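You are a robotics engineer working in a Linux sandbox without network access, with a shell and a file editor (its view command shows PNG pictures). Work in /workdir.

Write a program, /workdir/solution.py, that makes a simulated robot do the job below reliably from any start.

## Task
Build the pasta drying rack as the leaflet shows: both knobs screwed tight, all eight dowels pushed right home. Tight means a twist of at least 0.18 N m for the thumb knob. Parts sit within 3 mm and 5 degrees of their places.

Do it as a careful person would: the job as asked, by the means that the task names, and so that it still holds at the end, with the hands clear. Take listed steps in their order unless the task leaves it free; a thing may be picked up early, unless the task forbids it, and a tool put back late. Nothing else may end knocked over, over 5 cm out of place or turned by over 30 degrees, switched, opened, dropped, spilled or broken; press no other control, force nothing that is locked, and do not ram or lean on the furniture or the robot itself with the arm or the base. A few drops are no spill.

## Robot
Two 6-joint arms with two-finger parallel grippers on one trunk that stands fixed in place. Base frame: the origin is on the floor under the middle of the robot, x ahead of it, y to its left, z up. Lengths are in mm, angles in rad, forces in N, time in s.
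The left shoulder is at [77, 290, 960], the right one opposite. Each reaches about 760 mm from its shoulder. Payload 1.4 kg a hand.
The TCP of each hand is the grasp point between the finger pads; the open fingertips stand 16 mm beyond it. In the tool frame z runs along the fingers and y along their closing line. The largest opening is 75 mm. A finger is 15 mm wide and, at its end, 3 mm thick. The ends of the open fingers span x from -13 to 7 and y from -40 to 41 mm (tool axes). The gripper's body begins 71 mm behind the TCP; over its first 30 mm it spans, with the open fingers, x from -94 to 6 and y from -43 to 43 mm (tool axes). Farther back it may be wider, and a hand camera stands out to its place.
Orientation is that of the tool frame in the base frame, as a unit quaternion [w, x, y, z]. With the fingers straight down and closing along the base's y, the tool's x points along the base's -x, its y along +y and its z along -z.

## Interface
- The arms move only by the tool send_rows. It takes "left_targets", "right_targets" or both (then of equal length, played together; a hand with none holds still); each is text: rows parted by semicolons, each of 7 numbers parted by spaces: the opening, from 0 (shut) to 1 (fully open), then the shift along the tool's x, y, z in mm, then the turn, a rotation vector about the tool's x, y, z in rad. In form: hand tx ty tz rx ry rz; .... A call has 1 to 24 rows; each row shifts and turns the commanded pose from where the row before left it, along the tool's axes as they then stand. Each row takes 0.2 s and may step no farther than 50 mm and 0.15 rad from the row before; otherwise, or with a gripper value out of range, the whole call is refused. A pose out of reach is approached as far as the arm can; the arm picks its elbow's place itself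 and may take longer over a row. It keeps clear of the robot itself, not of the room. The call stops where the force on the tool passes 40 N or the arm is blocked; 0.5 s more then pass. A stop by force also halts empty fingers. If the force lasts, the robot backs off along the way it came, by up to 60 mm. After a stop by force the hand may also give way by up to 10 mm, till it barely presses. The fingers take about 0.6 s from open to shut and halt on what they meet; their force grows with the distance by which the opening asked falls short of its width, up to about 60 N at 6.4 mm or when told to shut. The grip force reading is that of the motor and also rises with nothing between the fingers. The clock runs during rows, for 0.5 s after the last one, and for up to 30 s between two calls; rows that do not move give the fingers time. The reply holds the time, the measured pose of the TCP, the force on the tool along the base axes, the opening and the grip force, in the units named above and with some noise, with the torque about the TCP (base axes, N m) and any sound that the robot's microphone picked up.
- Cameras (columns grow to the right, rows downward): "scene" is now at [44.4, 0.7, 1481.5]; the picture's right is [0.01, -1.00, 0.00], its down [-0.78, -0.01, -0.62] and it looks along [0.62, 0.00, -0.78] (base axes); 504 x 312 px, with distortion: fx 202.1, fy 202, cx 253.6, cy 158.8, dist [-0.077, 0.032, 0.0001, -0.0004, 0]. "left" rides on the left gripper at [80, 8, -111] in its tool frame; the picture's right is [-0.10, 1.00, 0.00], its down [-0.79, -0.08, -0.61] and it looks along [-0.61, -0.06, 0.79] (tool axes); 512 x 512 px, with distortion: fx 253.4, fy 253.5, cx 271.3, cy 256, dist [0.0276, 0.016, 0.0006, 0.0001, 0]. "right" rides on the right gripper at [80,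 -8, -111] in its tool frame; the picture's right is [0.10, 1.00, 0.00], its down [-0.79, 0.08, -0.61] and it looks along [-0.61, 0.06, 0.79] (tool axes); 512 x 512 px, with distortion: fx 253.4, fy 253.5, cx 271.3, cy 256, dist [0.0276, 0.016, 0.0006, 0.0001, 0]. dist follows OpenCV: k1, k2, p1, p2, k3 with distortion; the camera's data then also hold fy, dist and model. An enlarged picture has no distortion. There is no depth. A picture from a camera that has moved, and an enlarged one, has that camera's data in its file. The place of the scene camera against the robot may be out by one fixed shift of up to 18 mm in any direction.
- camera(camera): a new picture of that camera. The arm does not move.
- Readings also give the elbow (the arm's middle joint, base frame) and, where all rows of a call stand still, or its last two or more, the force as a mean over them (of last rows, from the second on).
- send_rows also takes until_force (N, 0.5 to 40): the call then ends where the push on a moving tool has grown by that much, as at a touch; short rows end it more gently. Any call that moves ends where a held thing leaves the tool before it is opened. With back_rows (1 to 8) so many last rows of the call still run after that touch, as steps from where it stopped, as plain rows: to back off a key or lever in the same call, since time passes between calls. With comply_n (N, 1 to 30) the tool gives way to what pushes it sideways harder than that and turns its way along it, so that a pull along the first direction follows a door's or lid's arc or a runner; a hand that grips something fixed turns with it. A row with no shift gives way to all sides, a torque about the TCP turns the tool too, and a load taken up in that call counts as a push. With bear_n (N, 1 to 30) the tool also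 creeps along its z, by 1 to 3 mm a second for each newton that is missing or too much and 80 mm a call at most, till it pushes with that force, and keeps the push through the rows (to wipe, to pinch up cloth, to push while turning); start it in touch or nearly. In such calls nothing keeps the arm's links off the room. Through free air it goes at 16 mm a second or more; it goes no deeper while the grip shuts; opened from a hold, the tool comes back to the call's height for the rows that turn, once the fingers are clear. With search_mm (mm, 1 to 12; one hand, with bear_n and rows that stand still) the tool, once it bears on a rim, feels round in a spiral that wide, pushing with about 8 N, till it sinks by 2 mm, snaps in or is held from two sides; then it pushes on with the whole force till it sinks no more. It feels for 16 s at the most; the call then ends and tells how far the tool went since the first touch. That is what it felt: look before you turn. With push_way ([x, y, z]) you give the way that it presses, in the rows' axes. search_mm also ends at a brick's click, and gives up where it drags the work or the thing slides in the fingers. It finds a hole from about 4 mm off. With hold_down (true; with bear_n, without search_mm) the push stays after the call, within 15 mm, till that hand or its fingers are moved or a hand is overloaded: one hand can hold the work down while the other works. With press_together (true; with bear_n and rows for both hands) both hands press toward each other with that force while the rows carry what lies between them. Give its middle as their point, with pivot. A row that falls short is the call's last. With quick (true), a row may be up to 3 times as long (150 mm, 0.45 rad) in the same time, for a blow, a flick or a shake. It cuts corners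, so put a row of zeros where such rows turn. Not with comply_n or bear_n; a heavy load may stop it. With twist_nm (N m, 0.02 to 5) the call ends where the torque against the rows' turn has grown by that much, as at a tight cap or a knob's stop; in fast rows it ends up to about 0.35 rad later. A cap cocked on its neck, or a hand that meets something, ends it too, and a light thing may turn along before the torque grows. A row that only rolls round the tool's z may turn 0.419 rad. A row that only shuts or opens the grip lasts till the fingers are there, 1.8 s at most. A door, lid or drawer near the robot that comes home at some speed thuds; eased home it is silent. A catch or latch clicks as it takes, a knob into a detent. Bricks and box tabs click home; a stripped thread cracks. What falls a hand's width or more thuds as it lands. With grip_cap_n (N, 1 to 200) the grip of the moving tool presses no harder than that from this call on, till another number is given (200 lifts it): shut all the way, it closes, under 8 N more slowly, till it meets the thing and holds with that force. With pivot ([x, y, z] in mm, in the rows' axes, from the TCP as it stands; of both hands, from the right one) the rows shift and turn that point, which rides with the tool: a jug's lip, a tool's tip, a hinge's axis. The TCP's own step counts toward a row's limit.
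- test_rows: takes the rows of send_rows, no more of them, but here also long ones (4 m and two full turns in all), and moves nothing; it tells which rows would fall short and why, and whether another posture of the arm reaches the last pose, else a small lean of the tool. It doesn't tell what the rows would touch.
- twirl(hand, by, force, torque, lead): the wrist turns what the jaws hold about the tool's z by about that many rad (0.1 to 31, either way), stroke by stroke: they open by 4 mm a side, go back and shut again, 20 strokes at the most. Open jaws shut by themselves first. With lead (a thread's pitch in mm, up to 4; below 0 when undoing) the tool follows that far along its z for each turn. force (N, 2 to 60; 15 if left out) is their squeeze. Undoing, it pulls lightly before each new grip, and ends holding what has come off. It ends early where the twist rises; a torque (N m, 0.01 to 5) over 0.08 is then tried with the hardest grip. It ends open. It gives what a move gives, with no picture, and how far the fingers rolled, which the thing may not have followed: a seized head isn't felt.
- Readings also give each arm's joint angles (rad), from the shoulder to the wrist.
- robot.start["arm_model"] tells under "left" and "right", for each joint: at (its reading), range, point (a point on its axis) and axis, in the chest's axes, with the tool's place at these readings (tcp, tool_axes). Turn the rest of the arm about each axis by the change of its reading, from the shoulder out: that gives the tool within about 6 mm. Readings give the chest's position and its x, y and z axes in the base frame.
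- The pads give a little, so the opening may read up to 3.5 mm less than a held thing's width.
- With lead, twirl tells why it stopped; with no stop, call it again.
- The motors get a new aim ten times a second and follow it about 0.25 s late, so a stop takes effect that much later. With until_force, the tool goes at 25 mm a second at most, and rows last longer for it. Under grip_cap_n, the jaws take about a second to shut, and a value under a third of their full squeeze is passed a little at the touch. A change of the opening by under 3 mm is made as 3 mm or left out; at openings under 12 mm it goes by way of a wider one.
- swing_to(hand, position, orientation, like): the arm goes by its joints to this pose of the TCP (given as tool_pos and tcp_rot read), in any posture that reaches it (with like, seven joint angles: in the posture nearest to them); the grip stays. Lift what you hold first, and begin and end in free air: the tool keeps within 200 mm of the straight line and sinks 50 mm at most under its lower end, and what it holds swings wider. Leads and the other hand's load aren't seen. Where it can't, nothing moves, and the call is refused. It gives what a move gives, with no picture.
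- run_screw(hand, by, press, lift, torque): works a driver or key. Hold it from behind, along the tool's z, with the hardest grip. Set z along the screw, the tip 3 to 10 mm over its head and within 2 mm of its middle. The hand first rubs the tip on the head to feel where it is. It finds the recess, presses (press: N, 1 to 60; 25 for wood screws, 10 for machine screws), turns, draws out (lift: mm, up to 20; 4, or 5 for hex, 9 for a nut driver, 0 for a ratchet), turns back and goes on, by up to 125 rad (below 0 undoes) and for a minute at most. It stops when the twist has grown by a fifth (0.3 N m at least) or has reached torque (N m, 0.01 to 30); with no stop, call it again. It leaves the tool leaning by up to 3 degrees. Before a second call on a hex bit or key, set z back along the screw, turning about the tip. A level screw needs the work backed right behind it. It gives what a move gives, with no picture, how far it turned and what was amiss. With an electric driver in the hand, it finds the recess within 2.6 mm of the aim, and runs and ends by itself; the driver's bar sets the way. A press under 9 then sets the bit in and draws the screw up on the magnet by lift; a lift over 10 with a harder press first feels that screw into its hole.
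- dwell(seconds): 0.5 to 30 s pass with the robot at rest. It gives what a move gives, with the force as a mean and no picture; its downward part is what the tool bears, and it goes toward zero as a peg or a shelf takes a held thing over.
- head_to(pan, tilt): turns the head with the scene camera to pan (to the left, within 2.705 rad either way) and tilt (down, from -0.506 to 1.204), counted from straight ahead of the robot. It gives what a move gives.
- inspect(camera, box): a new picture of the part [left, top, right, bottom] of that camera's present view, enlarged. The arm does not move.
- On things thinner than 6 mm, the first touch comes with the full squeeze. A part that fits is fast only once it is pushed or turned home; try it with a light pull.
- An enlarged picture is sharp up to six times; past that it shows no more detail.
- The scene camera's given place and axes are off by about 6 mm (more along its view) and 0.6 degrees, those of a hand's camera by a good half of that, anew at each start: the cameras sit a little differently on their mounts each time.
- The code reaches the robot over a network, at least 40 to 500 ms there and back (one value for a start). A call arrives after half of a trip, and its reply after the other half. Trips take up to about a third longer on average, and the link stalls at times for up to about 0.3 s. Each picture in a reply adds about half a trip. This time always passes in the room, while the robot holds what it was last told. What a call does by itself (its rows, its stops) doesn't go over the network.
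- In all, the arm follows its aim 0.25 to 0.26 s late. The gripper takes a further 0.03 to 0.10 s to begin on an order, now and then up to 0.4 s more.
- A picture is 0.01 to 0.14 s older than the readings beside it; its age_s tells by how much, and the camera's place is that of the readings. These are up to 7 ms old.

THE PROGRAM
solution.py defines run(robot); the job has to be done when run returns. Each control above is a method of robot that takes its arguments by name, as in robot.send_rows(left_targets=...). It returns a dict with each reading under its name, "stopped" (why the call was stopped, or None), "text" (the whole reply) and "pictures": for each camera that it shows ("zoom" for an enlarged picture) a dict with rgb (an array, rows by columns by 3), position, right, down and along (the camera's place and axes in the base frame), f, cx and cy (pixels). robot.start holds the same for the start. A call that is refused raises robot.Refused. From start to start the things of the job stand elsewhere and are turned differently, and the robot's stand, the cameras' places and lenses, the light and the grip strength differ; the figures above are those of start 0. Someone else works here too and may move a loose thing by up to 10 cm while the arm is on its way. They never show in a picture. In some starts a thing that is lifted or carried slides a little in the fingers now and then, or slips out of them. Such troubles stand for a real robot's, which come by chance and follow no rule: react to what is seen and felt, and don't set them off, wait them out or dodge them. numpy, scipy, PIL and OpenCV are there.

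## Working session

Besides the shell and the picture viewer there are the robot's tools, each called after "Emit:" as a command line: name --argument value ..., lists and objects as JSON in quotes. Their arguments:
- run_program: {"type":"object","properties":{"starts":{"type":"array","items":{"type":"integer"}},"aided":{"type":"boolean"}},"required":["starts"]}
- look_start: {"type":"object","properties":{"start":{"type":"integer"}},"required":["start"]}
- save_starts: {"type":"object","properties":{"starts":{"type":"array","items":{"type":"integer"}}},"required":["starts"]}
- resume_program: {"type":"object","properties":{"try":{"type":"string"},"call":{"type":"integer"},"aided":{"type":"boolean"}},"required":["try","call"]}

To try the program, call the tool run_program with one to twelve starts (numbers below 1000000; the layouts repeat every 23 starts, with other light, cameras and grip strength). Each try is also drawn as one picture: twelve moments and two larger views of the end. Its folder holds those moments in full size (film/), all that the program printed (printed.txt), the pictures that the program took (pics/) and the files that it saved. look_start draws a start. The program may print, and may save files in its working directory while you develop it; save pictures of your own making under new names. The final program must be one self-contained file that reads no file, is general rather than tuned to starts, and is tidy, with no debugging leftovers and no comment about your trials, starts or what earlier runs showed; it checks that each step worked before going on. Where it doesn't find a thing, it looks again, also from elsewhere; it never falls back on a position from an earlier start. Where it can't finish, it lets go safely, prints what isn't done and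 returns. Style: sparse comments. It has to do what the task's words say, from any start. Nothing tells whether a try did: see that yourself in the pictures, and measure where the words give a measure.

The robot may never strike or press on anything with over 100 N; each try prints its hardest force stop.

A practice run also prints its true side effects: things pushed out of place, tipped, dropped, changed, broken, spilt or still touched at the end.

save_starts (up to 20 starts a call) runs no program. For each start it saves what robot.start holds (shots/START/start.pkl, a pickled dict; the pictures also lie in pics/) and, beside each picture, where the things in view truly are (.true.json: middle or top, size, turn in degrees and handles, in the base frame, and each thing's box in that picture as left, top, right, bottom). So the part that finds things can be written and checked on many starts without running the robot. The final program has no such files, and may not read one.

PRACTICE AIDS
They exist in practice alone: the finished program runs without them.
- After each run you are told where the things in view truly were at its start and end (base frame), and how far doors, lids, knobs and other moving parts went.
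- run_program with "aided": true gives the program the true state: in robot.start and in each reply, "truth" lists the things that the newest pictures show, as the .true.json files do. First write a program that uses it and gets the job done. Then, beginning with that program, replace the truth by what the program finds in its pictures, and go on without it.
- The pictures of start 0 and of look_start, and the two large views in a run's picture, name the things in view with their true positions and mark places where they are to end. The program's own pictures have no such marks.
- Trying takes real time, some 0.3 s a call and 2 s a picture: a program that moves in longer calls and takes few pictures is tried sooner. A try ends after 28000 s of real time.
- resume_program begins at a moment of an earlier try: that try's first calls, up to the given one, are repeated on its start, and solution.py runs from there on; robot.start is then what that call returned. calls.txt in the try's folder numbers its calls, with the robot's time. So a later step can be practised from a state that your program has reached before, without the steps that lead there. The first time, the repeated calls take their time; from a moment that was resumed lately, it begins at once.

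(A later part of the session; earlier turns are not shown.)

```bash
cd /workdir/src; sed -n 48,100p c_picture.py; sed -n 1,22p d_model.py; cat e_fit.py f_find.py
```

```text
        self.rgb = np.ascontiguousarray(picture["rgb"], np.float32)
        self.size = np.array(self.rgb.shape[1::-1])
        self.f = np.array([picture["f"], picture.get("fy") or picture["f"]], float)
        self.c = np.array([picture["cx"], picture["cy"]], float)
        self.dist = np.zeros(5)
        if picture.get("dist") is not None:
            self.dist[:len(picture["dist"])] = picture["dist"][:5]
        self.camera = camera

    def project(self, P):
        """Pixels and depths of points."""
        p = apply(inv(self.camera.pose()), P)
        z = np.maximum(p[..., 2], 1e-3)
        x, y = np.clip(p[..., 0] / z, -50, 50), np.clip(p[..., 1] / z, -50, 50)
        k1, k2, p1, p2, k3 = self.dist
        r = np.minimum(x * x + y * y, 3)
        g = 1 + r * (k1 + r * (k2 + r * k3))
        xy = np.stack([x * g + 2 * p1 * x * y + p2 * (r + 2 * x * x), y * g + p1 * (r + 2 * y * y) + 2 * p2 * x * y], -1)
        return xy * self.f + self.c, p[..., 2]

    def shows(self, P, border=4):
        uv, depth = self.project(P)
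        return (depth > 20) & (uv > border).all(-1) & (uv < self.size - 1 - border).all(-1)

    def on_level(self, uv, z):
        K = np.array([[self.f[0], 0, self.c[0]], [0, self.f[1], self.c[1]], [0, 0, 1]])
        xy = cv2.undistortPoints(np.asarray(uv, float).reshape(-1, 1, 2), K, self.dist).reshape(-1, 2)
        C = self.camera.pose()
        rays = np.c_[xy, np.ones(len(xy))] @ C[:3, :3].T
        return C[:3, 3] + rays * ((z - C[2, 3]) / rays[:, 2])[:, None]

    def sample(self, uv):
        uv = np.clip(uv, -10, 5000).astype(np.float32)
        return cv2.remap(self.rgb, uv[..., 0], uv[..., 1], cv2.INTER_LINEAR, borderMode=cv2.BORDER_REPLICATE)

    def profiles(self, uv, normal, reach, colour):
        """Edge strength along each normal from -reach to reach: raw, and weighed by the colour on the inner side."""
        steps = np.arange(-reach - 3, reach + 4.0)
        tangent = normal[:, ::-1] * [-1, 1]
        rgb = sum(self.sample((uv + k * tangent)[:, None] + steps[:, None] * normal[:, None]) for k in (-2, -1, 0, 1, 2)) / 5
        rise = np.linalg.norm(rgb[:, 4:-2] - rgb[:, 2:-4], axis=2) / 2
        strength = np.maximum(rise - 1.2, 0) / (rgb[:, 3:-3].mean(2) + 25)
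        strength = strength / (strength + 0.045)
        inner = rgb[:, 1:-5] if colour != "dark" else rgb[:, :-6]
        suits = likeness(inner, colour, self.camera.cast)
        if colour != "blue":
            suits = np.maximum(suits, 0.6 * soft((45 - inner.max(-1)) / 6))
        if colour in ("red", "wood"):
            u, v = hues(inner, self.camera.cast)
            suits = np.maximum(suits, 0.5 * soft((u - v - 0.2) / 0.05))
        return rise, strength * (0.3 + 0.7 * suits)
from c_picture import *

JOINTS = [0, 1, 3, 4, 5, 6]
FULL_OPEN = 75.0


class Filter:
    """One Kalman filter for the errors of arms, cameras and parts together."""

    def __init__(self):
        self.P, self.owners, self.version = np.zeros((0, 0)), [], 0

    def add(self, owner, sigmas):
        n, m = len(self.P), len(sigmas)
        self.P = np.pad(self.P, (0, m))
        self.P[n:, n:] = np.diag(np.square(sigmas))
        self.owners.append(owner)
        return slice(n, n + m)

    def correct(self, delta):
        for owner in self.owners:
            owner.correct(delta[owner.index])
from d_model import *

SAMPLE_PX = 7.0


class World:
    """What is known of the robot and the parts, and how pictures improve it."""

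    def __init__(self, start):
        self.filter = Filter()
        self.arms = {side: Arm(self.filter, start, side) for side in ("left", "right")}
        self.head = None
        self.bodies = []
        self.rng = np.random.default_rng(0)

    def add(self, name, shape, parent, local, sigmas):
        self.bodies.append(Body(self.filter, parent, local, sigmas, shape, name))
        return self.bodies[-1]

    def read(self, reply):
        for arm in self.arms.values():
            arm.read(reply)

    def occluders(self, camera, without=None):
        found = [(b.pose(), planes, -0.25) for b in self.bodies if b.known and b is not without for planes in b.shape.solids]
        for arm in self.arms.values():
            hand, rest = arm.solids()
            own = arm.camera is camera
            if arm is not without:
                found += [(X, planes, doubt if own else doubt + 2) for X, planes, doubt in hand + ([] if own else rest)]
        return found

    def hidden(self, eye, P, occluders):
        out = np.zeros(len(P), bool)
        for X, planes, grow in occluders:
            back = inv(X)
            out |= behind(apply(back, P), apply(back, eye), planes, grow)
        return out

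    def samples(self, view, bodies):
        """Visible outline samples of the bodies, with their rows in the filter."""
        camera = view.camera
        eye, C, camera_rows = camera.point(), camera.pose(), camera.jacobian()
        parts = []
        for k, body in enumerate(bodies):
            X = body.pose()
            local_eye = apply(inv(X), eye)
            near = max(min(box_distance(local_eye, np.eye(4), lo, hi) for lo, hi in body.shape.boxes), 90)
            edges = Edges(local_eye, SAMPLE_PX * near / view.f[0])
            body.shape.outline(edges)
            if edges.rows:
                rows = np.vstack(edges.rows)
                rows = np.c_[apply(X, rows[:, :3]), rows[:, 3:6] @ X[:3, :3].T, rows[:, 6:9] @ X[:3, :3].T, rows[:, 9:],
                             np.full(len(rows), k), np.full(len(rows), edges.step)]
                parts.append(rows[view.shows(rows[:, :3])])
        rows = np.vstack(parts + [np.zeros((0, 12))])
        if not bodies[0].shape.exposed:
            rows = rows[~self.hidden(eye, rows[:, :3], self.occluders(camera))]
        P = rows[:, :3]
        uv, depth = view.project(P)
        along = (view.project(P + rows[:, 3:6] * 0.1)[0] - uv) * 10
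        normal = unit(along[:, ::-1] * [-1, 1])
        normal *= np.where(((view.project(P + rows[:, 6:9] * 0.1)[0] - uv) * normal).sum(1) > 0, -1, 1)[:, None]
        slope = np.stack([((view.project(P + e * 0.1)[0] - uv) * normal).sum(1) * 10 for e in np.eye(3)], 1)
        twist_rows, owner = np.c_[slope, np.cross(P, slope)], rows[:, 10].astype(int)
        H = np.zeros((len(P), len(self.filter.P)))
        for k in np.unique(owner):
            H[owner == k] = twist_rows[owner == k] @ (bodies[k].jacobian() - camera_rows)
        sigma = np.hypot(0.3, rows[:, 9] * view.f[0] / depth)
        share = np.minimum(np.linalg.norm(along, axis=1) * rows[:, 11] / SAMPLE_PX, 1)
        return {"uv": uv, "normal": normal, "H": H, "sigma": sigma, "share": share, "owner": owner, "P": P}

    def responses(self, view, bodies, s, reach):
        rise, score = np.zeros((2, len(s["uv"]), 2 * reach + 1), np.float32)
        for k in np.unique(s["owner"]):
            mine = s["owner"] == k
            rise[mine], score[mine] = view.profiles(s["uv"][mine], s["normal"][mine], reach, bodies[k].shape.colour)
        return rise, score

    def search(self, views, bodies, root):
        """A wide search over the likeliest errors; returns the best one in units of the filter's root."""
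        sets = [self.samples(view, bodies) for view in views]
        B = np.vstack([s["H"] for s in sets]) @ root
        if len(B) < 8:
            return np.zeros(len(root))
        share = np.concatenate([s["share"] for s in sets])
        _, size, axes = np.linalg.svd(B * np.sqrt(share / share.sum())[:, None], full_matrices=False)
        axes = axes[:int(np.clip((size > 0.35).sum(), 1, 12))]
        B = B @ axes.T
        typical = np.percentile(np.linalg.norm(B, axis=1), 85)
        if typical < 1.0:
            return np.zeros(len(root))
        reach = int(np.clip(3.2 * typical + 3, 6, 110))
        score = np.vstack([self.responses(view, bodies, s, reach)[1] for view, s in zip(views, sets)])
        score *= (score >= cv2.dilate(score, np.ones((1, 3)))) * share[:, None]
        keep = self.rng.permutation(len(B))[:450]
        B, score, rows = B[keep], score[keep], np.arange(len(keep))
        worth = np.clip(share.sum() / 1.5, 12, 90) / share[keep].sum()
        best, width = np.zeros((1, len(axes))), 1.3
        for _ in range(9):
            blur = max(typical * width * 0.17, 1.0)
            offsets = np.arange(-int(2.5 * blur), int(2.5 * blur) + 1)
            field = np.zeros_like(score)
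            for k in offsets[::max(1, int(blur / 4))]:
                wide = cv2.dilate(score, np.ones((1, max(1, int(blur / 4)) | 1))) if blur >= 8 else score
                np.maximum(field, np.roll(wide, k, 1) * np.float32(np.exp(-0.5 * (k / blur) ** 2)), out=field)
            field[:, [0, -1]] = 0
            step = self.rng.standard_normal((1200, len(axes))) * width * self.rng.uniform(0.3, 1.2, (1200, 1))
            step *= self.rng.random(step.shape) < 0.7
            tried = np.vstack([best, best[self.rng.integers(len(best), size=1200)] + step])
            at = np.clip(tried @ B.T + reach + 0.5, 0, 2 * reach).astype(int)
            merit = field[rows, at].sum(1) * worth - 0.3 * (tried ** 2).sum(1)
            best, width = tried[np.argsort(-merit)[:12]], max(width * 0.62, 0.7 / typical)
        return best[0] @ axes

    def matches(self, view, bodies, reach):
        """Samples with the offset of the nearest good edge and its strength."""
        s = self.samples(view, bodies)
        rise, score = self.responses(view, bodies, s, reach + 1)
        offsets = np.arange(-reach, reach + 1)
        peak = (rise[:, 1:-1] >= rise[:, :-2]) & (rise[:, 1:-1] > rise[:, 2:])
        merit = peak * score[:, 1:-1] * np.exp(-0.5 * (offsets / np.hypot(0.45 * reach, s["sigma"])[:, None]) ** 2)
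        at, rows = merit.argmax(1), np.arange(len(merit))
        a, b, c = rise[rows, at], rise[rows, at + 1], rise[rows, at + 2]
        s["offset"] = offsets[at] + np.clip(0.5 * (a - c) / np.minimum(a - 2 * b + c, -1e-6), -0.5, 0.5)
        s["strength"] = score[rows, at + 1] * (merit[rows, at] > 0)
        return s

    def solve(self, views, bodies):
        root = self.filter.root()
        total = self.search(views, bodies, root)
        self.filter.correct(root @ total)
        for reach, slack in ((5, 1.5), (4, 0.8), (3, 0.3), (3, 0.0)):
            sets = [self.matches(view, bodies, reach) for view in views]
            s = {key: np.concatenate([one[key] for one in sets]) for key in sets[0]}
            B, step = s["H"] @ root, np.zeros(len(root))
            for _ in range(3):
                miss = (s["offset"] - B @ step) / (s["sigma"] + slack)
                weight = 0.12 * s["share"] * np.clip(s["strength"] / 0.5, 0, 1) ** 2 / s["sigma"] ** 2 / (1 + (miss / 1.8) ** 2) ** 2
                A = np.eye(len(root)) + (B.T * weight) @ B
                step = np.linalg.solve(A, B.T @ (weight * s["offset"]) - total)
            self.filter.correct(root @ step)
            total += step
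        good = np.clip((s["strength"] - 0.1) / 0.2, 0, 1) * (np.abs(s["offset"] - B @ step) < 0.8 + 1.3 * s["sigma"])
        seen = np.bincount(s["owner"], s["share"], len(bodies))
        agree = np.bincount(s["owner"], s["share"] * good, len(bodies)) / np.maximum(seen, 1e-6)
        return root @ np.linalg.solve(A, root.T), dict(zip(bodies, zip(agree, seen))), np.linalg.norm(total)

    def fit(self, views, bodies=None, least=0.45):
        """Fits the model to pictures of one moment. Returns (share of outline found, samples in view) for each body."""
        bodies = [b for b in bodies or self.bodies if b.known and b.shape.colour]
        before, report = self.filter.snapshot(), {}
        while bodies:
            P, verdict, self.surprise = self.solve(views, bodies)
            report.update(verdict)
            doubtful = [b for b in bodies if verdict[b][0] < least and verdict[b][1] > 3]
            if not doubtful:
                self.filter.P = P
                break
            self.filter.restore(before)
            worst = min(verdict[b][0] for b in doubtful)
            bodies = [b for b in bodies if verdict[b][1] > 0 and not (b in doubtful and verdict[b][0] < worst + 0.15)]
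        return report

    def fit_best(self, views, bodies, changes, edge=3.0):
        """Fits after each of the changes and keeps the best outcome; a later one has to be clearly better."""
        before, best = self.filter.snapshot(), None
        for change in changes:
            self.filter.restore(before)
            change()
            report = self.fit(views, bodies)
            merit = sum((agree - 0.5) * seen for agree, seen in report.values())
            if best is None or merit > best[0] + edge + 0.02 * abs(best[0]):
                best = merit, report, self.filter.snapshot()
        self.filter.restore(best[2])
        return best[1]
from e_fit import *

CELL, UNSEEN = 2.0, 0.25


def patch(xs, ys, z):
    return [(x, y, z) for x in xs for y in ys]


def slab_pattern(length, width, z, clear=5.0):
    """Points on a flat top, and points round it that should be of another colour."""
    xs, ys = np.linspace(3 - length / 2, length / 2 - 3, 9), np.linspace(3 - width / 2, width / 2 - 3, 3)
    sides = patch(xs, (-width / 2 - clear, width / 2 + clear), z)
    return patch(xs, ys, z), sides + patch((-length / 2 - clear, length / 2 + clear), ys, z) * 2


def disc(radius, z, count=12):
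    return [(radius * np.cos(t), radius * np.sin(t), z) for t in np.arange(count) * 2 * np.pi / count]


POST_PATTERN = [(x, 0, z) for x in (-9, 0) for z in (26, 38, 50, 62)], [(0, y, z) for y in (-23, 23) for z in (26, 38, 50)]
HOLDER_PATTERN = patch((-15,), (-12, 0, 12), 10) + patch((-8, 0), (-14, 14), 15)
REST_PATTERN = patch((-52, 52), (-17, -13, 13, 17), 11)
KNOB_PATTERN = disc(13, 10), disc(24, 9)
KNOB_TOP = disc(7, 16, 6)
HALF_TURN = np.arange(-90, 90, 3.0) * DEG


class Survey:
    """Pictures of the work area laid out as maps seen from above, to be searched for what is not yet known."""

    def __init__(self, world, views, board):
        self.views, self.frame = views, board.pose()
        self.grid = np.stack(np.meshgrid(np.arange(-290, 250, CELL), np.arange(-510, 510, CELL), indexing="ij"), -1)
        self.shape, self.maps = self.grid.shape[:2], {}
        self.free = [self.unexplained(world, view, board) for view in views]

    @staticmethod
    def unexplained(world, view, board):
        free = np.ones(view.rgb.shape[:2], np.uint8)
        for body in world.bodies:
            for lo, hi in body.shape.boxes if body.known and body is not board else ():
                uv, depth = view.project(apply(body.pose(), corners(lo, hi)))
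                if depth.min() > 20:
                    cv2.fillConvexPoly(free, cv2.convexHull(np.clip(uv, -3000, 3000).round().astype(np.int32)), 0)
        for arm in world.arms.values():
            centres, radii = arm.balls(arm.true_q(), arm.width)
            for uv, depth, radius in zip(*view.project(centres[0]), radii):
                if depth > 2 * radius and np.abs(uv).max() < 3000:
                    cv2.circle(free, tuple(uv.round().astype(int).tolist()), int(radius * view.f[0] / depth), 0, -1)
        return free

    def layer(self, colour, z):
        if (colour, z) not in self.maps:
            P = apply(self.frame, np.dstack([self.grid, np.full(self.shape, z)]))
            total, count = np.zeros((2,) + self.shape, np.float32)
            for view, free in zip(self.views, self.free):
                uv, depth = view.project(P)
                uv = np.clip(uv, -10, 5000).astype(np.float32)
                shown = cv2.remap(free, uv[..., 0], uv[..., 1], cv2.INTER_NEAREST) * (depth > 20) * (view.f[0] / np.maximum(depth, 20)) ** 2
                total += shown * likeness(view.sample(uv), colour, view.camera.cast)
                count += shown
            self.maps[colour, z] = np.where(count > 0, total / np.maximum(count, 1e-6), UNSEEN).astype(np.float32)
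        return self.maps[colour, z]

    def mean(self, colour, points, yaw=0.0):
        total = np.zeros(self.shape, np.float32)
        for x, y, z in np.array(points) @ rot(EZ * yaw).T:
            move = np.float32([[1, 0, -round(y / CELL)], [0, 1, -round(x / CELL)]])
            total += cv2.warpAffine(self.layer(colour, round(z)), move, self.shape[::-1], flags=cv2.INTER_NEAREST, borderValue=UNSEEN)
        return total / len(points)

    def at(self, colour, points, X):
        cell = np.round((X[:2, 3] - self.grid[0, 0]) / CELL).astype(int)
        return self.mean(colour, points, heading(X))[tuple(cell)]

    def search(self, colour, inside, outside, yaws=(0.0,), count=1, apart=25.0, bonus=0.0):
        """The best places as (score, pose on the board)."""
        best, turn = np.full(self.shape, -9, np.float32), np.zeros(self.shape)
        for yaw in yaws:
            score = self.mean(colour, inside, yaw) - self.mean(colour, outside, yaw) + bonus
            turn[score > best] = yaw
            best = np.maximum(best, score)
        span, found = np.abs(np.array(inside)).max(0)[:2] + apart, []
        for _ in range(count):
            at = np.unravel_index(best.argmax(), self.shape)
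            X = flat(np.r_[self.grid[at], 0], turn[at])
            found.append((float(best[at]), X))
            best[(np.abs((self.grid - self.grid[at]) @ X[:2, :2]) < span).all(-1)] = -9
        return found


def find_board(view):
    """The board's pose from its blue outline; its known size gives the height."""
    blue = (likeness(cv2.blur(view.rgb, (3, 3)), "blue", view.camera.cast) > 0.5).astype(np.uint8)
    blue = cv2.morphologyEx(blue, cv2.MORPH_OPEN, np.ones((2, 2)))
    count, labels, stats, _ = cv2.connectedComponentsWithStats(blue)
    if count < 2 or stats[1:, 4].max() < 800:
        return None
    eye = view.camera.point()
    level = eye[2] - 700
    clouds = {k: view.on_level(np.argwhere(labels == k)[:, ::-1], level)[:, :2]
              for k in range(1, count) if stats[k, 4] > 0.1 * stats[1:, 4].max()}
    main = clouds[1 + stats[1:, 4].argmax()].mean(0)
    cloud = np.vstack([c for c in clouds.values() if (np.abs(c.mean(0) - main) < BOARD[:2] * [0.5, 0.8]).all()])
    centre, size, angle = cv2.minAreaRect(cloud.astype(np.float32))
    if abs(max(size) / max(min(size), 1) / (BOARD[1] / BOARD[0]) - 1) > 0.12:
        return None
    place = eye + (np.r_[centre, level] - eye) * BOARD[1] / max(size)
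    return flat(place, wrap(angle * DEG + (np.pi / 2 if size[0] > size[1] else 0), np.pi))
```

```bash
cd /workdir/src; cat g_motion.py h_scene.py
```

```text
from f_find import *

JOINT_COST = np.array([450, 450, 330, 200, 170, 110.0])
ELBOW_ROOM = 18.0
TRUNK = np.array([((-200, -420, 795), (172, 420, 872)), ((-200, -70, 0), (70, 70, 1500))], float)


class Trouble(Exception):
    """A step did not work out."""


class NoWay(Trouble):
    """An arm cannot get past what is round it."""


class Room:
    """What one arm has to keep clear of."""

    def __init__(self, world, board, arm, ignore=(), width=None, keep_off=(), alone=False):
        self.arm, self.width = arm, arm.width if width is None else width
        known = [b for b in world.bodies if b.known and b not in ignore]
        load = lambda a: np.vstack([np.zeros((0, 4))] + [
            np.c_[apply(inv(a.pose()) @ b.pose(), b.shape.balls()[:, :3]), b.shape.balls()[:, 3]] for b in known if b.carried_by(a)])
        self.load = load(arm)
        loose = [b for b in known if not any(b.carried_by(a) for a in world.arms.values())]
        self.boxes = [(b.pose(), lo, hi) for b in loose for lo, hi in b.shape.boxes] + [(np.eye(4), *box) for box in TRUNK]
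        if board is not None:
            B, edge = board.pose(), BOARD[1] / 2 + 10
            self.boxes += [(B, np.array(lo, float), np.array(hi, float)) for lo, hi in (
                ((-280, -900, -60), (900, 900, -BOARD[2])), ((240, -900, -60), (900, 900, 330)),
                ((-200, edge, -60), (900, 900, 45)), ((-200, -900, -60), (900, -edge, 45)))]
        other = next(a for a in world.arms.values() if a is not arm)
        postures = [other.true_q()] + [other.ik(X)[0] for X in keep_off]
        centres, radii = other.balls(postures, other.width, load(other))
        self.other = centres.reshape(-1, 3), np.tile(radii, len(postures)) + ELBOW_ROOM
        self.alone = alone

    def clearance(self, Q):
        centres, radii = self.arm.balls(Q, self.width, self.load)
        low, high = centres.min((0, 1)) - 110, centres.max((0, 1)) + 110
        least = np.full(len(centres), 60.0)
        for X, lo, hi in self.boxes:
            box = apply(X, corners(lo, hi))
            if (box.max(0) > low).all() and (box.min(0) < high).all():
                least = np.minimum(least, (box_distance(centres, X, lo, hi) - radii).min(1))
        near = ((self.other[0] > low - 50) & (self.other[0] < high + 50)).all(1)
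        if near.any() and not self.alone:
            there, size = self.other[0][near], self.other[1][near]
            for k in range(0, len(centres), 64):
                apart = cdist(centres[k:k + 64].reshape(-1, 3), there) - size
                least[k:k + 64] = np.minimum(least[k:k + 64], (apart.min(1).reshape(-1, len(radii)) - radii).min(1))
        return least

    def route(self, start, goal, rng, wanted=22.0):
        """Way points in joint space: a lazy shortest path through postures drawn between the two."""
        arm, ends = self.arm, np.array([start, goal])
        at_ends = self.clearance(ends)
        length = lambda d: np.linalg.norm(d * JOINT_COST, axis=-1)

        def free(Q):
            need = np.min([np.minimum(c - 1.5 + 0.12 * length(Q - q), wanted) for c, q in zip(at_ends, ends)], 0)
            return self.clearance(Q) >= need

        def passable(a, b):
            Q = np.linspace(a, b, int(length(b - a) / 14) + 2)
            return free(Q[::4]).all() and free(Q).all()

        if passable(start, goal):
            return ends
        for count, scatter in ((50, 0.2), (120, 0.35), (200, 0.5)):
            lifted = [arm.ik(shift(0, 0, up) @ arm.fk(q) @ shift(0, 0, -back))
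                      for q in ends for up in (0, 30, 70, 130, 200) for back in (0, 50, 120) if up or back]
            t = rng.random((count, 1))
            Q = start + (goal - start) * t + rng.standard_normal((count, 6)) * scatter - [0, 0.7 * scatter, 0, 0, 0, 0]
            Q = np.vstack([q for q, margin in lifted if margin > 0.03] + [Q])
            Q = Q[(np.abs(arm.ik(arm.frames(Q)[:, 5] @ arm.tool)[0] - Q).max(1) < 0.01)
                  & (arm.ik(arm.frames(Q)[:, 5] @ arm.tool)[1] > 0.05)]
            Q = np.vstack([ends, Q[free(Q)]])
            cost, checked = length(Q[:, None] - Q[None]) + 40, set()
            for _ in range(250):
                far, before = dijkstra(cost, indices=0, return_predecessors=True)
                if not np.isfinite(far[1]):
                    break
                path = [1]
                while path[0]:
                    path.insert(0, before[path[0]])
                for i, j in zip(path, path[1:]):
                    if (i, j) not in checked and not passable(Q[i], Q[j]):
                        cost[i, j] = cost[j, i] = np.inf
                        break
                    checked.add((i, j))
                else:
                    return Q[path]
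        if wanted > 10:
            return self.route(start, goal, rng, 8.0)
        raise NoWay(f"no clear way for the {arm.side} arm")


class Driver:
    """Moves the arms in terms of where the hands truly are, and takes pictures."""

    def __init__(self, robot):
        self.robot, self.world, self.reply = robot, World(robot.start), robot.start
        self.left, self.right = self.world.arms["left"], self.world.arms["right"]
        self.board, self.frames = None, {side: robot.start["pictures"][side] for side in ("left", "right", "scene")}

    def call(self, name, **arguments):
        reply = getattr(self.robot, name)(**arguments)
        if "left_tool_pos" in reply:
            self.reply = reply
            self.world.read(reply)
        return reply

    def other(self, arm):
        return self.left if arm is self.right else self.right

    def room(self, arm, **options):
        return Room(self.world, self.board, arm, **options)

    def force(self, arm):
        return np.array(self.reply.get(arm.side + "_mean force") or self.reply[arm.side + "_ft_force"])

    def play(self, arm, aims):
        """Sends aims, one to a row. Returns why the robot stopped, if it did."""
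        aims = [X for A, B in zip([arm.aim] + aims, aims) for X in self.steps(A, B, 48.0, 0.145)]
        for first in range(0, len(aims), 24):
            rows = []
            for X in aims[first:first + 24]:
                step = inv(arm.aim) @ X
                d, w = step[:3, 3].round(1), rotvec(step[:3, :3]).round(3)
                rows.append(" ".join(f"{v:.3f}" for v in (arm.opening, *d, *w)))
                arm.aim = arm.aim @ pose(rot(w), d)
            reply = self.call("send_rows", **{arm.side + "_targets": ";".join(rows)})
            stopped = reply["stopped"] or ("out of reach" if "out of reach" in reply["text"] else None)
            if stopped:
                arm.aim, arm.in_step = arm.read_pose, False
            self.mind_grips()
            if stopped:
                return stopped
        return None

    def mind_grips(self):
        for arm in (self.left, self.right):
            body = arm.held
            if body is not None and arm.width < body.shape.width * 0.5:
                body.attach(self.board)
                arm.held, body.known = None, False
                raise Trouble(f"the {body.name} slipped out of the fingers")

    def resync(self, arm):
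        """Gives the robot the aim as a whole, since it takes a new one of its own when it stops short."""
        x, y, z, w = Rotation.from_matrix(arm.aim[:3, :3]).as_quat()
        try:
            self.call("swing_to", hand=arm.side, position=arm.aim[:3, 3].tolist(), orientation=[w, x, y, z],
                      like=self.reply[arm.side + "_joint angles"])
            arm.in_step = True
        except self.robot.Refused:
            pass

    def effort(self, arm, q, pushes=()):
        """Joint torques that bear what the hand holds and give these (force, point) pushes."""
        move = arm.fk(q) @ inv(arm.pose())
        weights = [(EZ * b.shape.weight, apply(move, b.point(*b.shape.middle))) for b in self.world.bodies if b.parent is arm]
        return sum((arm.torques(q, force, point) for force, point in weights + list(pushes)), np.zeros(6))

    def offset(self, arm, q, pushes=()):
        effort = self.effort(arm, q, pushes)
        return effort / STIFFNESS - arm.errors(q, -effort)

    def aim_for(self, arm, X, pushes=()):
        """The pose to ask for so that the hand truly gets to X and pushes there."""
        q, _ = arm.ik(X)
        return arm.as_read(q + self.offset(arm, q, pushes)) @ inv(arm.fk(q)) @ X

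    def steps(self, A, B, pace, turn=0.13):
        d, w = gap(A, B)
        n = int(max(1, np.ceil(np.linalg.norm(d) / pace), np.ceil(np.linalg.norm(w) / turn)))
        return [between(A, B, (k + 1) / n) for k in range(n)]

    def line(self, arm, X, pace=25.0):
        return self.play(arm, self.steps(arm.aim, self.aim_for(arm, X), pace))

    def nudge(self, arm, d, w=(0, 0, 0), pace=10.0):
        """Moves the aim by a shift and a turn in base axes."""
        X = arm.pose()
        step = inv(X) @ pose(rot(w) @ X[:3, :3], X[:3, 3] + d)
        return self.play(arm, self.steps(arm.aim, arm.aim @ step, pace))

    def settle(self, arm, X, within=0.7, point=(0, 0, 0), tries=4):
        """Works off what friction leaves between the hand and X; point is the place in the hand that matters."""
        for _ in range(tries):
            d, w = gap(arm.pose(), X)
            if np.linalg.norm(apply(X, point) - apply(arm.pose(), point)) < within and np.linalg.norm(w) < 0.8 * DEG * within:
                return
            if np.linalg.norm(d) > 12:
                raise Trouble(f"the {arm.side} hand is held up")
            self.nudge(arm, d * 0.7, w * 0.7)

    def travel(self, arm, X, opening=None, ignore=(), pace=42.0):
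        goal, margin = arm.ik(X)
        if margin < -0.02:
            raise Trouble(f"out of the {arm.side} arm's reach")
        arm.opening = arm.opening if opening is None else opening / FULL_OPEN
        room = self.room(arm, ignore=ignore, width=max(arm.width, opening or 0))
        way = room.route(arm.true_q(), goal, self.world.rng)
        Q = np.vstack([np.linspace(a, b, 60) for a, b in zip(way, way[1:])])
        poses = inv(arm.stand()) @ arm.frames(Q + np.linspace(self.offset(arm, Q[0]), self.offset(arm, Q[-1]), len(Q)))[:, 5] @ arm.tool
        poses[0] = arm.aim
        moves = [gap(A, B) for A, B in zip(poses, poses[1:])]
        done = np.r_[0, np.cumsum([max(np.linalg.norm(d) / pace, np.linalg.norm(w) / 0.135) for d, w in moves])]
        n = int(np.ceil(done[-1] + 1.2))
        speeds = np.ones(n)
        speeds[[0, -1]] = 0.4
        marks = np.interp(np.cumsum(speeds) / speeds.sum() * done[-1], done, np.arange(len(done)))
        aims = [between(poses[min(int(m), len(poses) - 2)], poses[min(int(m), len(poses) - 2) + 1], m - min(int(m), len(poses) - 2))
                for m in marks]
        stopped = self.play(arm, aims)
        d, w = gap(arm.pose(), X)
        if not arm.in_step or np.linalg.norm(d) > 12 or np.linalg.norm(w) > 2.5 * DEG:
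            self.resync(arm)
        if np.linalg.norm(gap(arm.pose(), X)[0]) > 22:
            raise Trouble(f"the {arm.side} arm did not arrive: {stopped}")

    def grip(self, arm, width, then=()):
        arm.opening = width / FULL_OPEN
        return self.play(arm, [arm.aim, *then])

    def view(self, camera, points=None, border=25.0):
        """A picture, enlarged round the points if there are any; None if they lie outside it."""
        if points is None:
            self.frames[camera.name] = picture = self.call("camera", camera=camera.name)["pictures"][camera.name]
        else:
            whole = View(self.frames[camera.name], camera)
            uv, depth = whole.project(np.atleast_2d(points))
            if depth.min() < 20 or not whole.shows(np.atleast_2d(points)).any():
                return None
            uv = np.clip(uv, 0, whole.size)
            need = uv.max(0) - uv.min(0) + 2 * border * whole.f[0] / depth.min()
            half = whole.size / 2 * np.clip((need / whole.size).max(), 1 / 6, 1)
            middle = np.clip((uv.max(0) + uv.min(0)) / 2, half, whole.size - half)
            box = [int(round(v)) for v in np.r_[middle - half, middle + half]]
            picture = self.call("inspect", camera=camera.name, box=box)["pictures"]["zoom"]
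        if camera.parent is not None:
            camera.parent.read_camera(picture)
        return View(picture, camera)
from g_motion import *

ON_BOARD = spread((5, 5, 0.15), (0.06, 0.06, 3))
PROPPED = spread((5, 5, 5), (5, 5, 3))
JOSTLED = spread((1.5, 1.5, 0), (0, 0, 1))
NUDGED = spread((0.15, 0.15, 0), (0, 0, 0.08))
SWAYED = spread((0.15, 0.6, 0.05), (0.15, 0.02, 0.1))
SHOVED = spread((8, 8, 1), (0.5, 0.5, 5))


def turned(axis, degrees):
    return pose(rot(axis * degrees * DEG))


class Scene(Driver):
    """Finds the parts and learns the errors of the arms and cameras."""

    def cameras(self):
        return [self.left.camera, self.right.camera, self.world.head]

    def parts(self):
        return [self.foot, self.beam] + self.posts + self.dowels + self.knobs

    def rack(self):
        return [body for body in self.parts() if body.carried_by(self.foot)]

    def unsettle_rack(self, scale):
        self.foot.loosen(NUDGED * scale)
        if self.beam.fitted:
            self.beam.loosen(SWAYED * np.sqrt(scale))

    def park(self, arm):
        s = -arm.sign
        X = pose(tool_axes(-s * 10 * DEG, 70 * DEG), (270, s * 480, 1000))
        if np.linalg.norm(gap(arm.pose(), X)[0]) > 15:
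            self.travel(arm, X)
            self.resync(arm)

    def park_both(self):
        try:
            self.park(self.left)
        except Trouble:
            self.park(self.right)
            self.park(self.left)
        self.park(self.right)

    def overview(self):
        """Enlarged pictures from the head that together cover the work area."""
        B = self.board.pose()
        tiles = [corners((-250, y - 170, 0), (170, y + 170, 0)) for y in (-300, 0, 300)]
        return [v for v in (self.view(self.world.head, apply(B, tile), 5) for tile in tiles) if v]

    def find_work_board(self):
        for pan, tilt in ((0.0, 0.95), (0.3, 0.95), (-0.3, 0.95), (0.0, 0.7), (0.0, 1.15)):
            self.call("head_to", pan=pan, tilt=tilt)
            picture = self.frames["scene"] = self.call("camera", camera="scene")["pictures"]["scene"]
            if self.world.head is None:
                self.world.head = Body(self.world.filter, None, np.eye(4), np.zeros(6), name="scene")
            self.world.head.place(None, camera_pose(picture), spread((11, 11, 14), 0.45))
            view = View(picture, self.world.head)
            cast = colour_cast(view.rgb)
            if cast is None:
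                continue
            view.camera.cast = cast
            X = find_board(view)
            if X is not None and view.shows(apply(X, Board().corners), 8).all():
                self.board = self.world.add("board", Board(), None, X, spread(18, (0.02, 0.02, 1.2)))
                self.world.fit(self.overview())
                return
        raise Trouble("the work board was not found")

    def list_parts(self):
        def unseen(name, shape, count):
            bodies = [self.world.add(name, shape, self.board, np.eye(4), np.zeros(6)) for _ in range(count)]
            for body in bodies:
                body.known = False
            return bodies

        (self.foot,), (self.beam,) = unseen("foot", Foot(), 1), unseen("beam", Beam(), 1)
        self.posts, self.dowels, self.knobs = unseen("post", Post(), 2), unseen("dowel", Dowel(), 8), unseen("knob", Knob(), 2)

    def inside(self, X):
        """How far a pose on the board lies inside its edge, and the way out over the nearest edge."""
        room = BOARD[:2] / 2 - np.abs(X[:2, 3])
        axis = room.argmin()
        return room[axis], np.eye(3)[axis] * np.sign(X[axis, 3])

    def lying(self, X, *poses):
        """Guesses (pose on the board, doubt) for a part that lies at X in one of these ways."""
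        X = shift(0, 0, -BOARD[2] * (self.inside(X)[0] < 0)) @ X
        return [(shift(0, 0, up) @ X @ local, sigmas) for up, sigmas in ((0, ON_BOARD), (5, PROPPED)) for local in poses]

    def sightings(self, name, survey, count):
        """Likely places of a kind of part, as (score, guesses, what it stands in)."""
        if name == "foot":
            return [(score, self.lying(X, shift(0, 0, FOOT[2] / 2)), None)
                    for score, X in survey.search("red", *slab_pattern(*FOOT), HALF_TURN, count)]
        if name == "beam":
            return [(score, self.lying(X, shift(0, 0, BEAM[2] / 2), shift(0, 0, BEAM[1] / 2) @ turned(EX, 90)), None)
                    for score, X in survey.search("red", *slab_pattern(*BEAM, 9), HALF_TURN, count)]
        if name == "post":
            fallen = [flat((0, 0, 12), yaw) @ turned(EY, 90) @ shift(0, 0, -103) for yaw in (0, np.pi)]
            standing = survey.search("wood", *POST_PATTERN, count=count, bonus=survey.mean("dark", HOLDER_PATTERN) - 0.5)
            return [(score, [(X, spread((5, 5, 0.1), (0.6, 0.6, 1.4)))], Holder()) for score, X in standing] + [
                (score, self.lying(X, *fallen), None) for score, X in survey.search("wood", *slab_pattern(170, 24, 22, 9), HALF_TURN, count)]
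        if name == "dowel":
            return [(score, [(X @ shift(0, 0, DOWEL_REST), spread((5, 5, 0.2), (0, 0.1, 2)))], Rest())
                    if survey.at("dark", REST_PATTERN, X) > 0.45 else (score, self.lying(X, shift(0, 0, DOWEL_R)), None)
                    for score, X in survey.search("wood", *slab_pattern(150, 12, 15, 8), HALF_TURN, count, 12)]
        plain, found = np.maximum(survey.mean("grey", KNOB_TOP), survey.mean("dark", KNOB_TOP)), []
        for score, X in survey.search("dark", *KNOB_PATTERN, count=count, apart=14, bonus=0.5 * plain - 0.3):
            room, out = self.inside(X)
            guesses = [(shift(0, 0, z) @ X, spread((5, 5, 0.15), (0.1, 0.1, 0)))
                       for z, possible in ((0, room > -6), (-BOARD[2], room < -6)) if possible]
            if -25 < room < 6:
                guesses += [(shift(-EZ * 4) @ X @ turned(np.cross(EZ, out), tilt), spread((4, 4, 2), (5, 5, 0))) for tilt in (25, 40)]
            found.append((score, guesses, None))
        return found

    def search_for(self, missing, views):
        survey = Survey(self.world, views, self.board)
        for score, guesses, stand in sorted(self.sightings(missing[0].name, survey, len(missing) + 1), key=lambda s: -s[0]):
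            if score < 0.3 or not missing:
                break
            body = missing[0]
            if stand is not None:
                stand = self.world.add("stand", stand, body, shift(0, 0, -guesses[0][0][2, 3]), np.zeros(6))
            report = self.world.fit_best(views, [body], [lambda g=g: body.place(self.board, *g) for g in guesses])
            agree, seen = report.get(body, (0, 0))
            print('   sighting', body.name, round(score, 2), len(guesses), stand is not None, round(agree, 2), int(seen), body.point())
            body.known = agree > 0.55 and seen > 10
            if body.known:
                missing.pop(0)
            if stand is not None:
                stand.attach(self.board)
                stand.known = body.known

    def take_stock(self, needed):
        """Checks the parts against new pictures and searches for those that are gone, till needed() is true."""
        for arm in (None, self.left, self.right):
            views = self.overview()
            if arm is not None:
                if arm.held or not self.vantage(arm, self.board.point(0, -arm.sign * 120, 0), arm.sign * 25, 55, 430):
                    continue
                views.append(self.view(arm.camera))
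            for body in self.parts():
                if body.known and not body.fitted and body.parent is self.board:
                    group = [b for b in self.parts() if b.carried_by(body)]
                    changes = [lambda s=s: body.loosen(s, flat(body.point(*body.shape.middle))) for s in (JOSTLED, SHOVED)]
                    agree, seen = self.world.fit_best(views, group, changes).get(body, (0, 0))
                    body.known = agree > 0.55 or seen < 10
            for name in ("foot", "beam", "post", "dowel", "knob"):
                missing = [b for b in self.parts() if b.name == name and not b.known and not b.fitted]
                if missing:
                    self.search_for(missing, views)
            if arm is not None:
                self.park(arm)
            if needed():
                return

    def vantage(self, arm, points, azimuth, elevation, distance=260.0, roll=0.0, keep_off=()):
        """Brings a hand's camera to the clear place nearest to the wish (in degrees and mm) that shows the points."""
        points = np.atleast_2d(points)
        steps = (range(-48, 49, 12), range(-24, 25, 8), (-40, 0, 40, 90, 150), (-40, -20, 0, 20, 40))
        away = np.stack(np.meshgrid(*steps), -1).reshape(-1, 4)
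        wish = away[np.argsort(np.linalg.norm(away * (1, 1.3, 0.25, 0.5), axis=1))] + (azimuth, elevation + 90, distance, roll)
        sight = Rotation.from_euler("ZYZ", wish[:, [0, 1, 3]], degrees=True).as_matrix()
        eyes = points.mean(0) - sight[:, :, 2] * wish[:, 2:3]
        X = np.tile(np.eye(4), (len(wish), 1, 1))
        X[:, :3, :3] = sight @ rot(EY * 17 * DEG)
        X[:, :3, 3] = eyes - X[:, :3, :3] @ arm.camera.value[:3, 3]
        Q, margin = arm.ik(X)
        good = np.flatnonzero(margin > 0.08)[:400]
        if len(good):
            good = good[self.room(arm, keep_off=keep_off).clearance(Q[good]) > 26]
        occluders = self.world.occluders(arm.camera, arm)
        for k in good[:60]:
            if self.world.hidden(eyes[k], points + unit(eyes[k] - points) * 20, occluders).mean() < 0.3:
                self.travel(arm, X[k])
                return True
        return False

    def pictures(self, points, cameras=None, border=25.0):
        """Enlarged pictures of the points from each camera that has a clear view of some of them."""
        points, views = np.atleast_2d(points), []
        for camera in cameras or self.cameras():
            if np.linalg.norm(camera.point() - points.mean(0)) < 480 or camera is self.world.head:
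                views.append(self.view(camera, points, border))
        return [view for view in views if view]

    def calibrate(self, arm):
        target = self.board.point(0, -arm.sign * 60, 35)
        for azimuth, elevation, distance, roll in ((20, 50, 400, 0), (70, 30, 330, 45), (-5, 25, 330, -45), (50, 65, 290, -50),
                                                   (15, 55, 290, 60)):
            if self.vantage(arm, target, arm.sign * azimuth, elevation, distance, arm.sign * roll):
                view = self.view(arm.camera)
                cast = colour_cast(view.rgb)
                if cast is not None and not arm.camera.cast.any():
                    arm.camera.cast = cast
                self.world.fit([view], [arm.fingers], 0.75)
                self.world.fit([view])
        self.park(arm)
```

```bash
cd /workdir/src; cat i_hand.py j_feed.py
```

```text
from h_scene import *

IN_GRIP = spread((0.6, 2.5, 0.6), (1.5, 1, 2))
CREEPS = spread((0.2, 0.03, 0.2), (0.04, 0.2, 0.04))
SLID = spread((4, 0.2, 4), (0.5, 5, 0.5))
FINGER_CORNER = np.array([6.0, 0, 16])
STAND_OFF, LIFT = 45.0, 48.0


def corner_at(R, point):
    """The tool pose that puts the fingers' lowest corner at the point."""
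    return pose(R, np.asarray(point, float) - R @ FINGER_CORNER)


class Handler(Scene):
    """Plans grips, and takes and lets go of parts."""

    def plan(self, bodies, symmetries, grips, goals, enough=0.25):
        """The best (arm, body, symmetry, grip, number of the goal) to bring one of the bodies to one of the goals.

        Grips are (cost, tool pose in the body's axes); goals are (cost, the body's poses on the way in, ending at home).
        """
        held = [(arm, arm.held) for arm in (self.left, self.right) if arm.held in bodies]
        if held:
            symmetries, grips = [np.eye(4)], [(0.0, inv(held[0][1].value))]
        G, S = np.array([g for _, g in grips]), np.array(symmetries)
        placing = np.array([way for _, way in goals])[None] @ G[:, None, None]
        costs = np.array([c for c, _ in grips])[:, None] + np.array([c for c, _ in goals])
        options = []
        for arm, body in held or [(arm, body) for arm in (self.left, self.right) for body in bodies if body.known]:
            taking = body.pose() @ S[:, None] @ G
            reach = np.min([arm.ik(X)[1] for X in (taking, taking @ shift(0, 0, -STAND_OFF), shift(0, 0, LIFT) @ taking)], 0)
            margin = np.minimum(np.where(bool(held), 1, reach)[..., None], arm.ik(placing)[1].min(-1))
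            merit = np.minimum(margin, enough) + 0.05 * margin - costs - np.linalg.norm(body.point() - arm.points[0]) / 4000
            options += [(merit[s, g, k], arm, body, s, g, k) for s, g, k in np.argwhere(margin > 0.04)]
        clear = {}

        def is_clear(key, arm, poses, **how):
            if key not in clear:
                clear[key] = self.room(arm, width=bodies[0].shape.opening, alone=True, **how).clearance(arm.ik(poses)[0]).min() > 1.2
            return clear[key]

        for _, arm, body, s, g, k in sorted(options, key=lambda option: -option[0]):
            X = body.pose() @ S[s] @ G[g]
            if (held or is_clear((arm, body, s, g), arm, np.array([X @ shift(0, 0, -back) for back in (0, 15, 30, STAND_OFF)]))) \
                    and is_clear((arm, g, k), arm, placing[g, k], ignore=[body]):
                print('   plan', arm.side, body.name, body.point(), s, g, k, round(_, 2))
                return arm, body, S[s], G[g], k
        return None

    def go(self, arm, X, opening=None):
        """Travels, after sending the other arm away if it is in the way."""
        Q = arm.ik(X[None])[0]
        if self.room(arm).clearance(Q)[0] < min(self.room(arm, alone=True).clearance(Q)[0], 30):
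            self.park(self.other(arm))
        try:
            self.travel(arm, X, opening)
        except NoWay:
            self.park(self.other(arm))
            self.travel(arm, X, opening)

    def take(self, arm, body, symmetry, grip, lift=LIFT):
        shape = body.shape
        body.relabel(symmetry)
        self.go(arm, body.pose() @ grip @ shift(0, 0, -STAND_OFF), shape.opening)
        before = body.pose() @ grip
        views = self.pictures(apply(body.pose(), shape.corners), [arm.camera, self.world.head], 15)
        changes = [lambda s=s: body.loosen(s, flat(body.point(*shape.middle))) for s in (JOSTLED, SHOVED)]
        agree, seen = self.world.fit_best(views, None, changes).get(body, (0, 0))
        X = body.pose() @ grip
        if agree < 0.6 or np.linalg.norm(gap(before, X)[0]) > 9:
            raise Trouble(f"the {body.name} is not where it was")
        try:
            self.play(arm, [self.aim_for(arm, X @ shift(0, 0, -back)) for back in (35, 22, 12, 5, 2)])
            self.settle(arm, X, 1.3)
            self.grip(arm, 0)
            if not shape.width - 4.5 < arm.width < shape.width + 2:
                raise Trouble(f"the {body.name} is not in the fingers")
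        except Trouble:
            self.draw_back(arm, shape.opening)
            raise
        self.origins[body] = body.parent, body.value.copy()
        body.attach(arm)
        body.loosen(IN_GRIP, arm.pose())
        for point in shape.centre_line(apply(inv(body.value), (0, 0, 5))):
            body.pin(point, EY, 0.0, 0.25)
        arm.held = body
        self.line(arm, shift(0, 0, lift) @ arm.pose(), 10)

    def put_back(self, arm):
        body = arm.held
        parent, local = self.origins[body]
        X = self.hand_for(arm, body, parent.pose() @ local)
        self.go(arm, shift(0, 0, LIFT) @ X)
        self.settle(arm, shift(0, 0, 22) @ X)
        self.line(arm, X, 4)
        body.place(parent, local, SHOVED)
        self.draw_back(arm, body.shape.opening)

    def stand_off(self, arm, X):
        """A pose within reach from which the open fingers can go straight to X."""
        level = unit(X[:3, 2] * (1, 1, 0))
        ways = (-X[:3, 2], unit(EZ - X[:3, 2]), unit(0.4 * EZ - level), unit(0.15 * EZ - level))
        poses = np.array([shift(way * STAND_OFF) @ X @ turned(EY, -ease) for ease in (0, 6) for way in ways])
        return poses[np.minimum(arm.ik(poses)[1], 0.03).argmax()]

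    def draw_back(self, arm, opening):
        arm.held = None
        self.grip(arm, opening)
        self.line(arm, self.stand_off(arm, arm.pose()), 15)

    def hand_for(self, arm, body, X):
        """The tool pose that puts a held body at X."""
        return X @ inv(body.pose()) @ arm.pose()
from i_hand import *

HOVER = 28.0


class Feed:
    """Leads a held part along a line to its seat on the rack, and learns on the way what friction and sag leave over.

    Distances count from home, against the way in.
    """

    def __init__(self, job, arm, base, seat, ways):
        self.job, self.arm, self.body, self.base, self.seat = job, arm, arm.held, base, seat
        self.shape, self.trim, self.probe = self.body.shape, np.zeros(6), np.zeros(3)
        self.tip, self.ways = np.mean(self.shape.tips, 0), ways
        self.out = self.distance()

    def goal(self):
        return shift(self.probe) @ self.base.pose() @ self.seat

    def way(self):
        return self.goal()[:3, :3] @ self.shape.way

    def mouths(self):
        return apply(self.goal(), self.shape.tips) - self.way() * self.shape.depth

    def miss(self):
        G, X = self.goal(), self.body.pose()
        return apply(G, self.tip) - apply(X, self.tip), gap(X, G)[1]

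    def distance(self):
        return self.miss()[0] @ self.way()

    def aside(self):
        return self.miss()[0] - self.way() * self.distance()

    def doubt(self):
        """How far the tip may be off across the way."""
        H = skew(self.way()) @ self.body.rows_against(self.base, self.tip)
        return np.sqrt(np.linalg.eigvalsh(H @ self.body.filter.P @ H.T).max())

    def hand(self, out, side=0.0):
        G = self.goal()
        X = shift(self.trim[:3] + side - self.way() * out) @ turn_about(apply(G, self.tip), self.trim[3:]) @ G
        return self.job.hand_for(self.arm, self.body, X)

    def aim(self, out, force=0.0, side=0.0):
        return self.job.aim_for(self.arm, self.hand(out, side), [(self.way() * force, self.body.point(*self.tip))])

    def move(self, out, force=0.0, pace=10.0):
        self.out = out
        return self.job.play(self.arm, self.job.steps(self.arm.aim, self.aim(out, force), pace, 0.04))

    def look(self, whole=False):
        """Measures the part against the rack; either may have shifted."""
        job, body, views = self.job, self.body, []
        if whole:
            views = job.pictures(np.vstack([apply(body.pose(), self.shape.corners), self.mouths()]), None, 20)
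        for mouth, tip in zip(self.mouths(), apply(body.pose(), self.shape.tips)) if not whole else ():
            views += job.pictures([mouth + self.way() * 25, tip - self.way() * 40], None, 30)

        def admit(slide, scale):
            body.loosen(slide, self.arm.pose())
            job.unsettle_rack(scale)

        changes = [lambda: admit(CREEPS, 1), lambda: admit(SLID, 10)] + [lambda: admit(SLID * 3, 40)] * whole
        report = job.world.fit_best(views, [body] + job.rack(), changes)
        for part in (body, self.base):
            agree, seen = report.get(part, (0, 0))
            if agree < 0.5:
                raise Trouble(f"the {part.name} is not where it should be")

    def arrive(self, *wishes):
        """Brings the part before its seat and has the other hand's camera look on from each wish in turn."""
        job, watcher = self.job, self.job.other(self.arm)
        self.out = self.shape.depth + HOVER
        job.go(self.arm, self.hand(self.out))
        busy = [job.hand_for(self.arm, self.body, self.goal() @ X) for X in self.ways]
        for number, (azimuth, elevation, distance) in enumerate(wishes):
            job.vantage(watcher, self.mouths(), watcher.sign * azimuth, elevation, distance, keep_off=busy)
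            if number == 0:
                self.look(whole=True)
            self.look()
            if self.doubt() < 0.3:
                break

    def approach(self, until, step, gain, lag=9.0):
        """Steps on until so far from home; False if something holds it up."""
        while self.distance() > until:
            if self.distance() - self.out > lag:
                return False
            self.trim += gain * np.r_[self.aside(), self.miss()[1]]
            self.move(self.out - step)
        return True

    def line_up(self, anew=False):
        self.move(self.shape.depth + (15 if anew else 20))
        self.approach(self.shape.depth + 9, 2.0, 0.35)
        if not anew:
            self.look()
        return self.approach(self.shape.depth + 2.5, 1.2, 0.22)

    def wiggle(self, force, radius):
        u = unit(np.cross(self.way(), [0.6, 0.5, 0.6]))
        turns = np.linspace(0, 0.999, 17)[1:]
        sides = [(u * np.cos(t * 4.5 * np.pi) + np.cross(self.way(), u) * np.sin(t * 4.5 * np.pi)) * radius * np.sin(t * np.pi) ** 0.6
                 for t in turns]
        self.move(self.distance() - 3, force)
        self.job.play(self.arm, [self.aim(self.out, force, side) for side in sides])

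    def enter(self):
        """Brings the tips in. A touch on the rim tells their depth, which sharpens the pictures for the next try."""
        inside = self.shape.depth - 4.5
        for attempt in range(12):
            if self.line_up(attempt > 0) and not self.approach(inside, 2.0, 0.0, 8.0):
                self.move(self.distance() - 1.5)
            self.probe = np.zeros(3)
            self.look()
            if self.distance() < inside + 1.5:
                return
            if abs(self.distance() - self.shape.depth) < 2.5:
                rows = self.way() @ self.body.rows_against(self.base, self.tip)
                self.body.filter.measure(rows, self.distance() - self.shape.depth + 0.2, 0.25)
            if attempt >= 2:
                self.probe = np.cross(self.way(), self.job.world.rng.standard_normal(3)) * 0.9
            self.move(self.distance() + 4)
        raise Trouble(f"the {self.body.name} would not go in")

    def press_home(self, force, within):
        for _ in range(4):
            self.trim[:3] -= self.aside() * 0.5
            self.approach(0.0, 3.0, 0.0, 6.0)
            self.move(self.distance() - 2, force)
            self.move(self.distance() - 1.5)
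            self.look()
            if self.distance() < within:
                return
            self.wiggle(force, 2.5)
        raise Trouble(f"the {self.body.name} would not go home")

    def back_out(self):
        """Draws the part clear of the rack; False if it sticks there."""
        while self.distance() < self.shape.depth + 15:
            self.move(max(self.out, self.distance()) + 4)
            if self.out - self.distance() > 12:
                self.move(self.distance())
                return False
        return True

    def holds_fast(self):
        """Lifts the part a little and sees whether the rack comes along."""
        job, X, level = self.job, self.arm.aim, self.distance()
        for _ in range(6):
            if self.distance() < level + 2:
                job.nudge(self.arm, -self.way() * 2.5)
        views = job.pictures([self.mouths()[0] + EZ * 25, self.mouths()[0] - EZ * 45], None, 30)
        before = job.world.filter.snapshot()
        job.beam.loosen(spread((0.3, 0.3, 2), (0.3, 1, 0.2)))
        job.world.fit(views, [self.body, job.beam])
        risen = apply(inv(job.beam.pose()), self.body.point())[2] - BEAM[2] / 2 - (STUD_TOP - POST_TOP - BEAM[2])
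        job.world.filter.restore(before)
        print('   pull: hand rose', round(self.distance() - level, 2), 'from', round(level, 2), 'risen', round(risen, 2), 'aim', gap(X, self.arm.aim)[0])
        if risen > 1.5:
            return False
        job.play(self.arm, [X])
        return True
```

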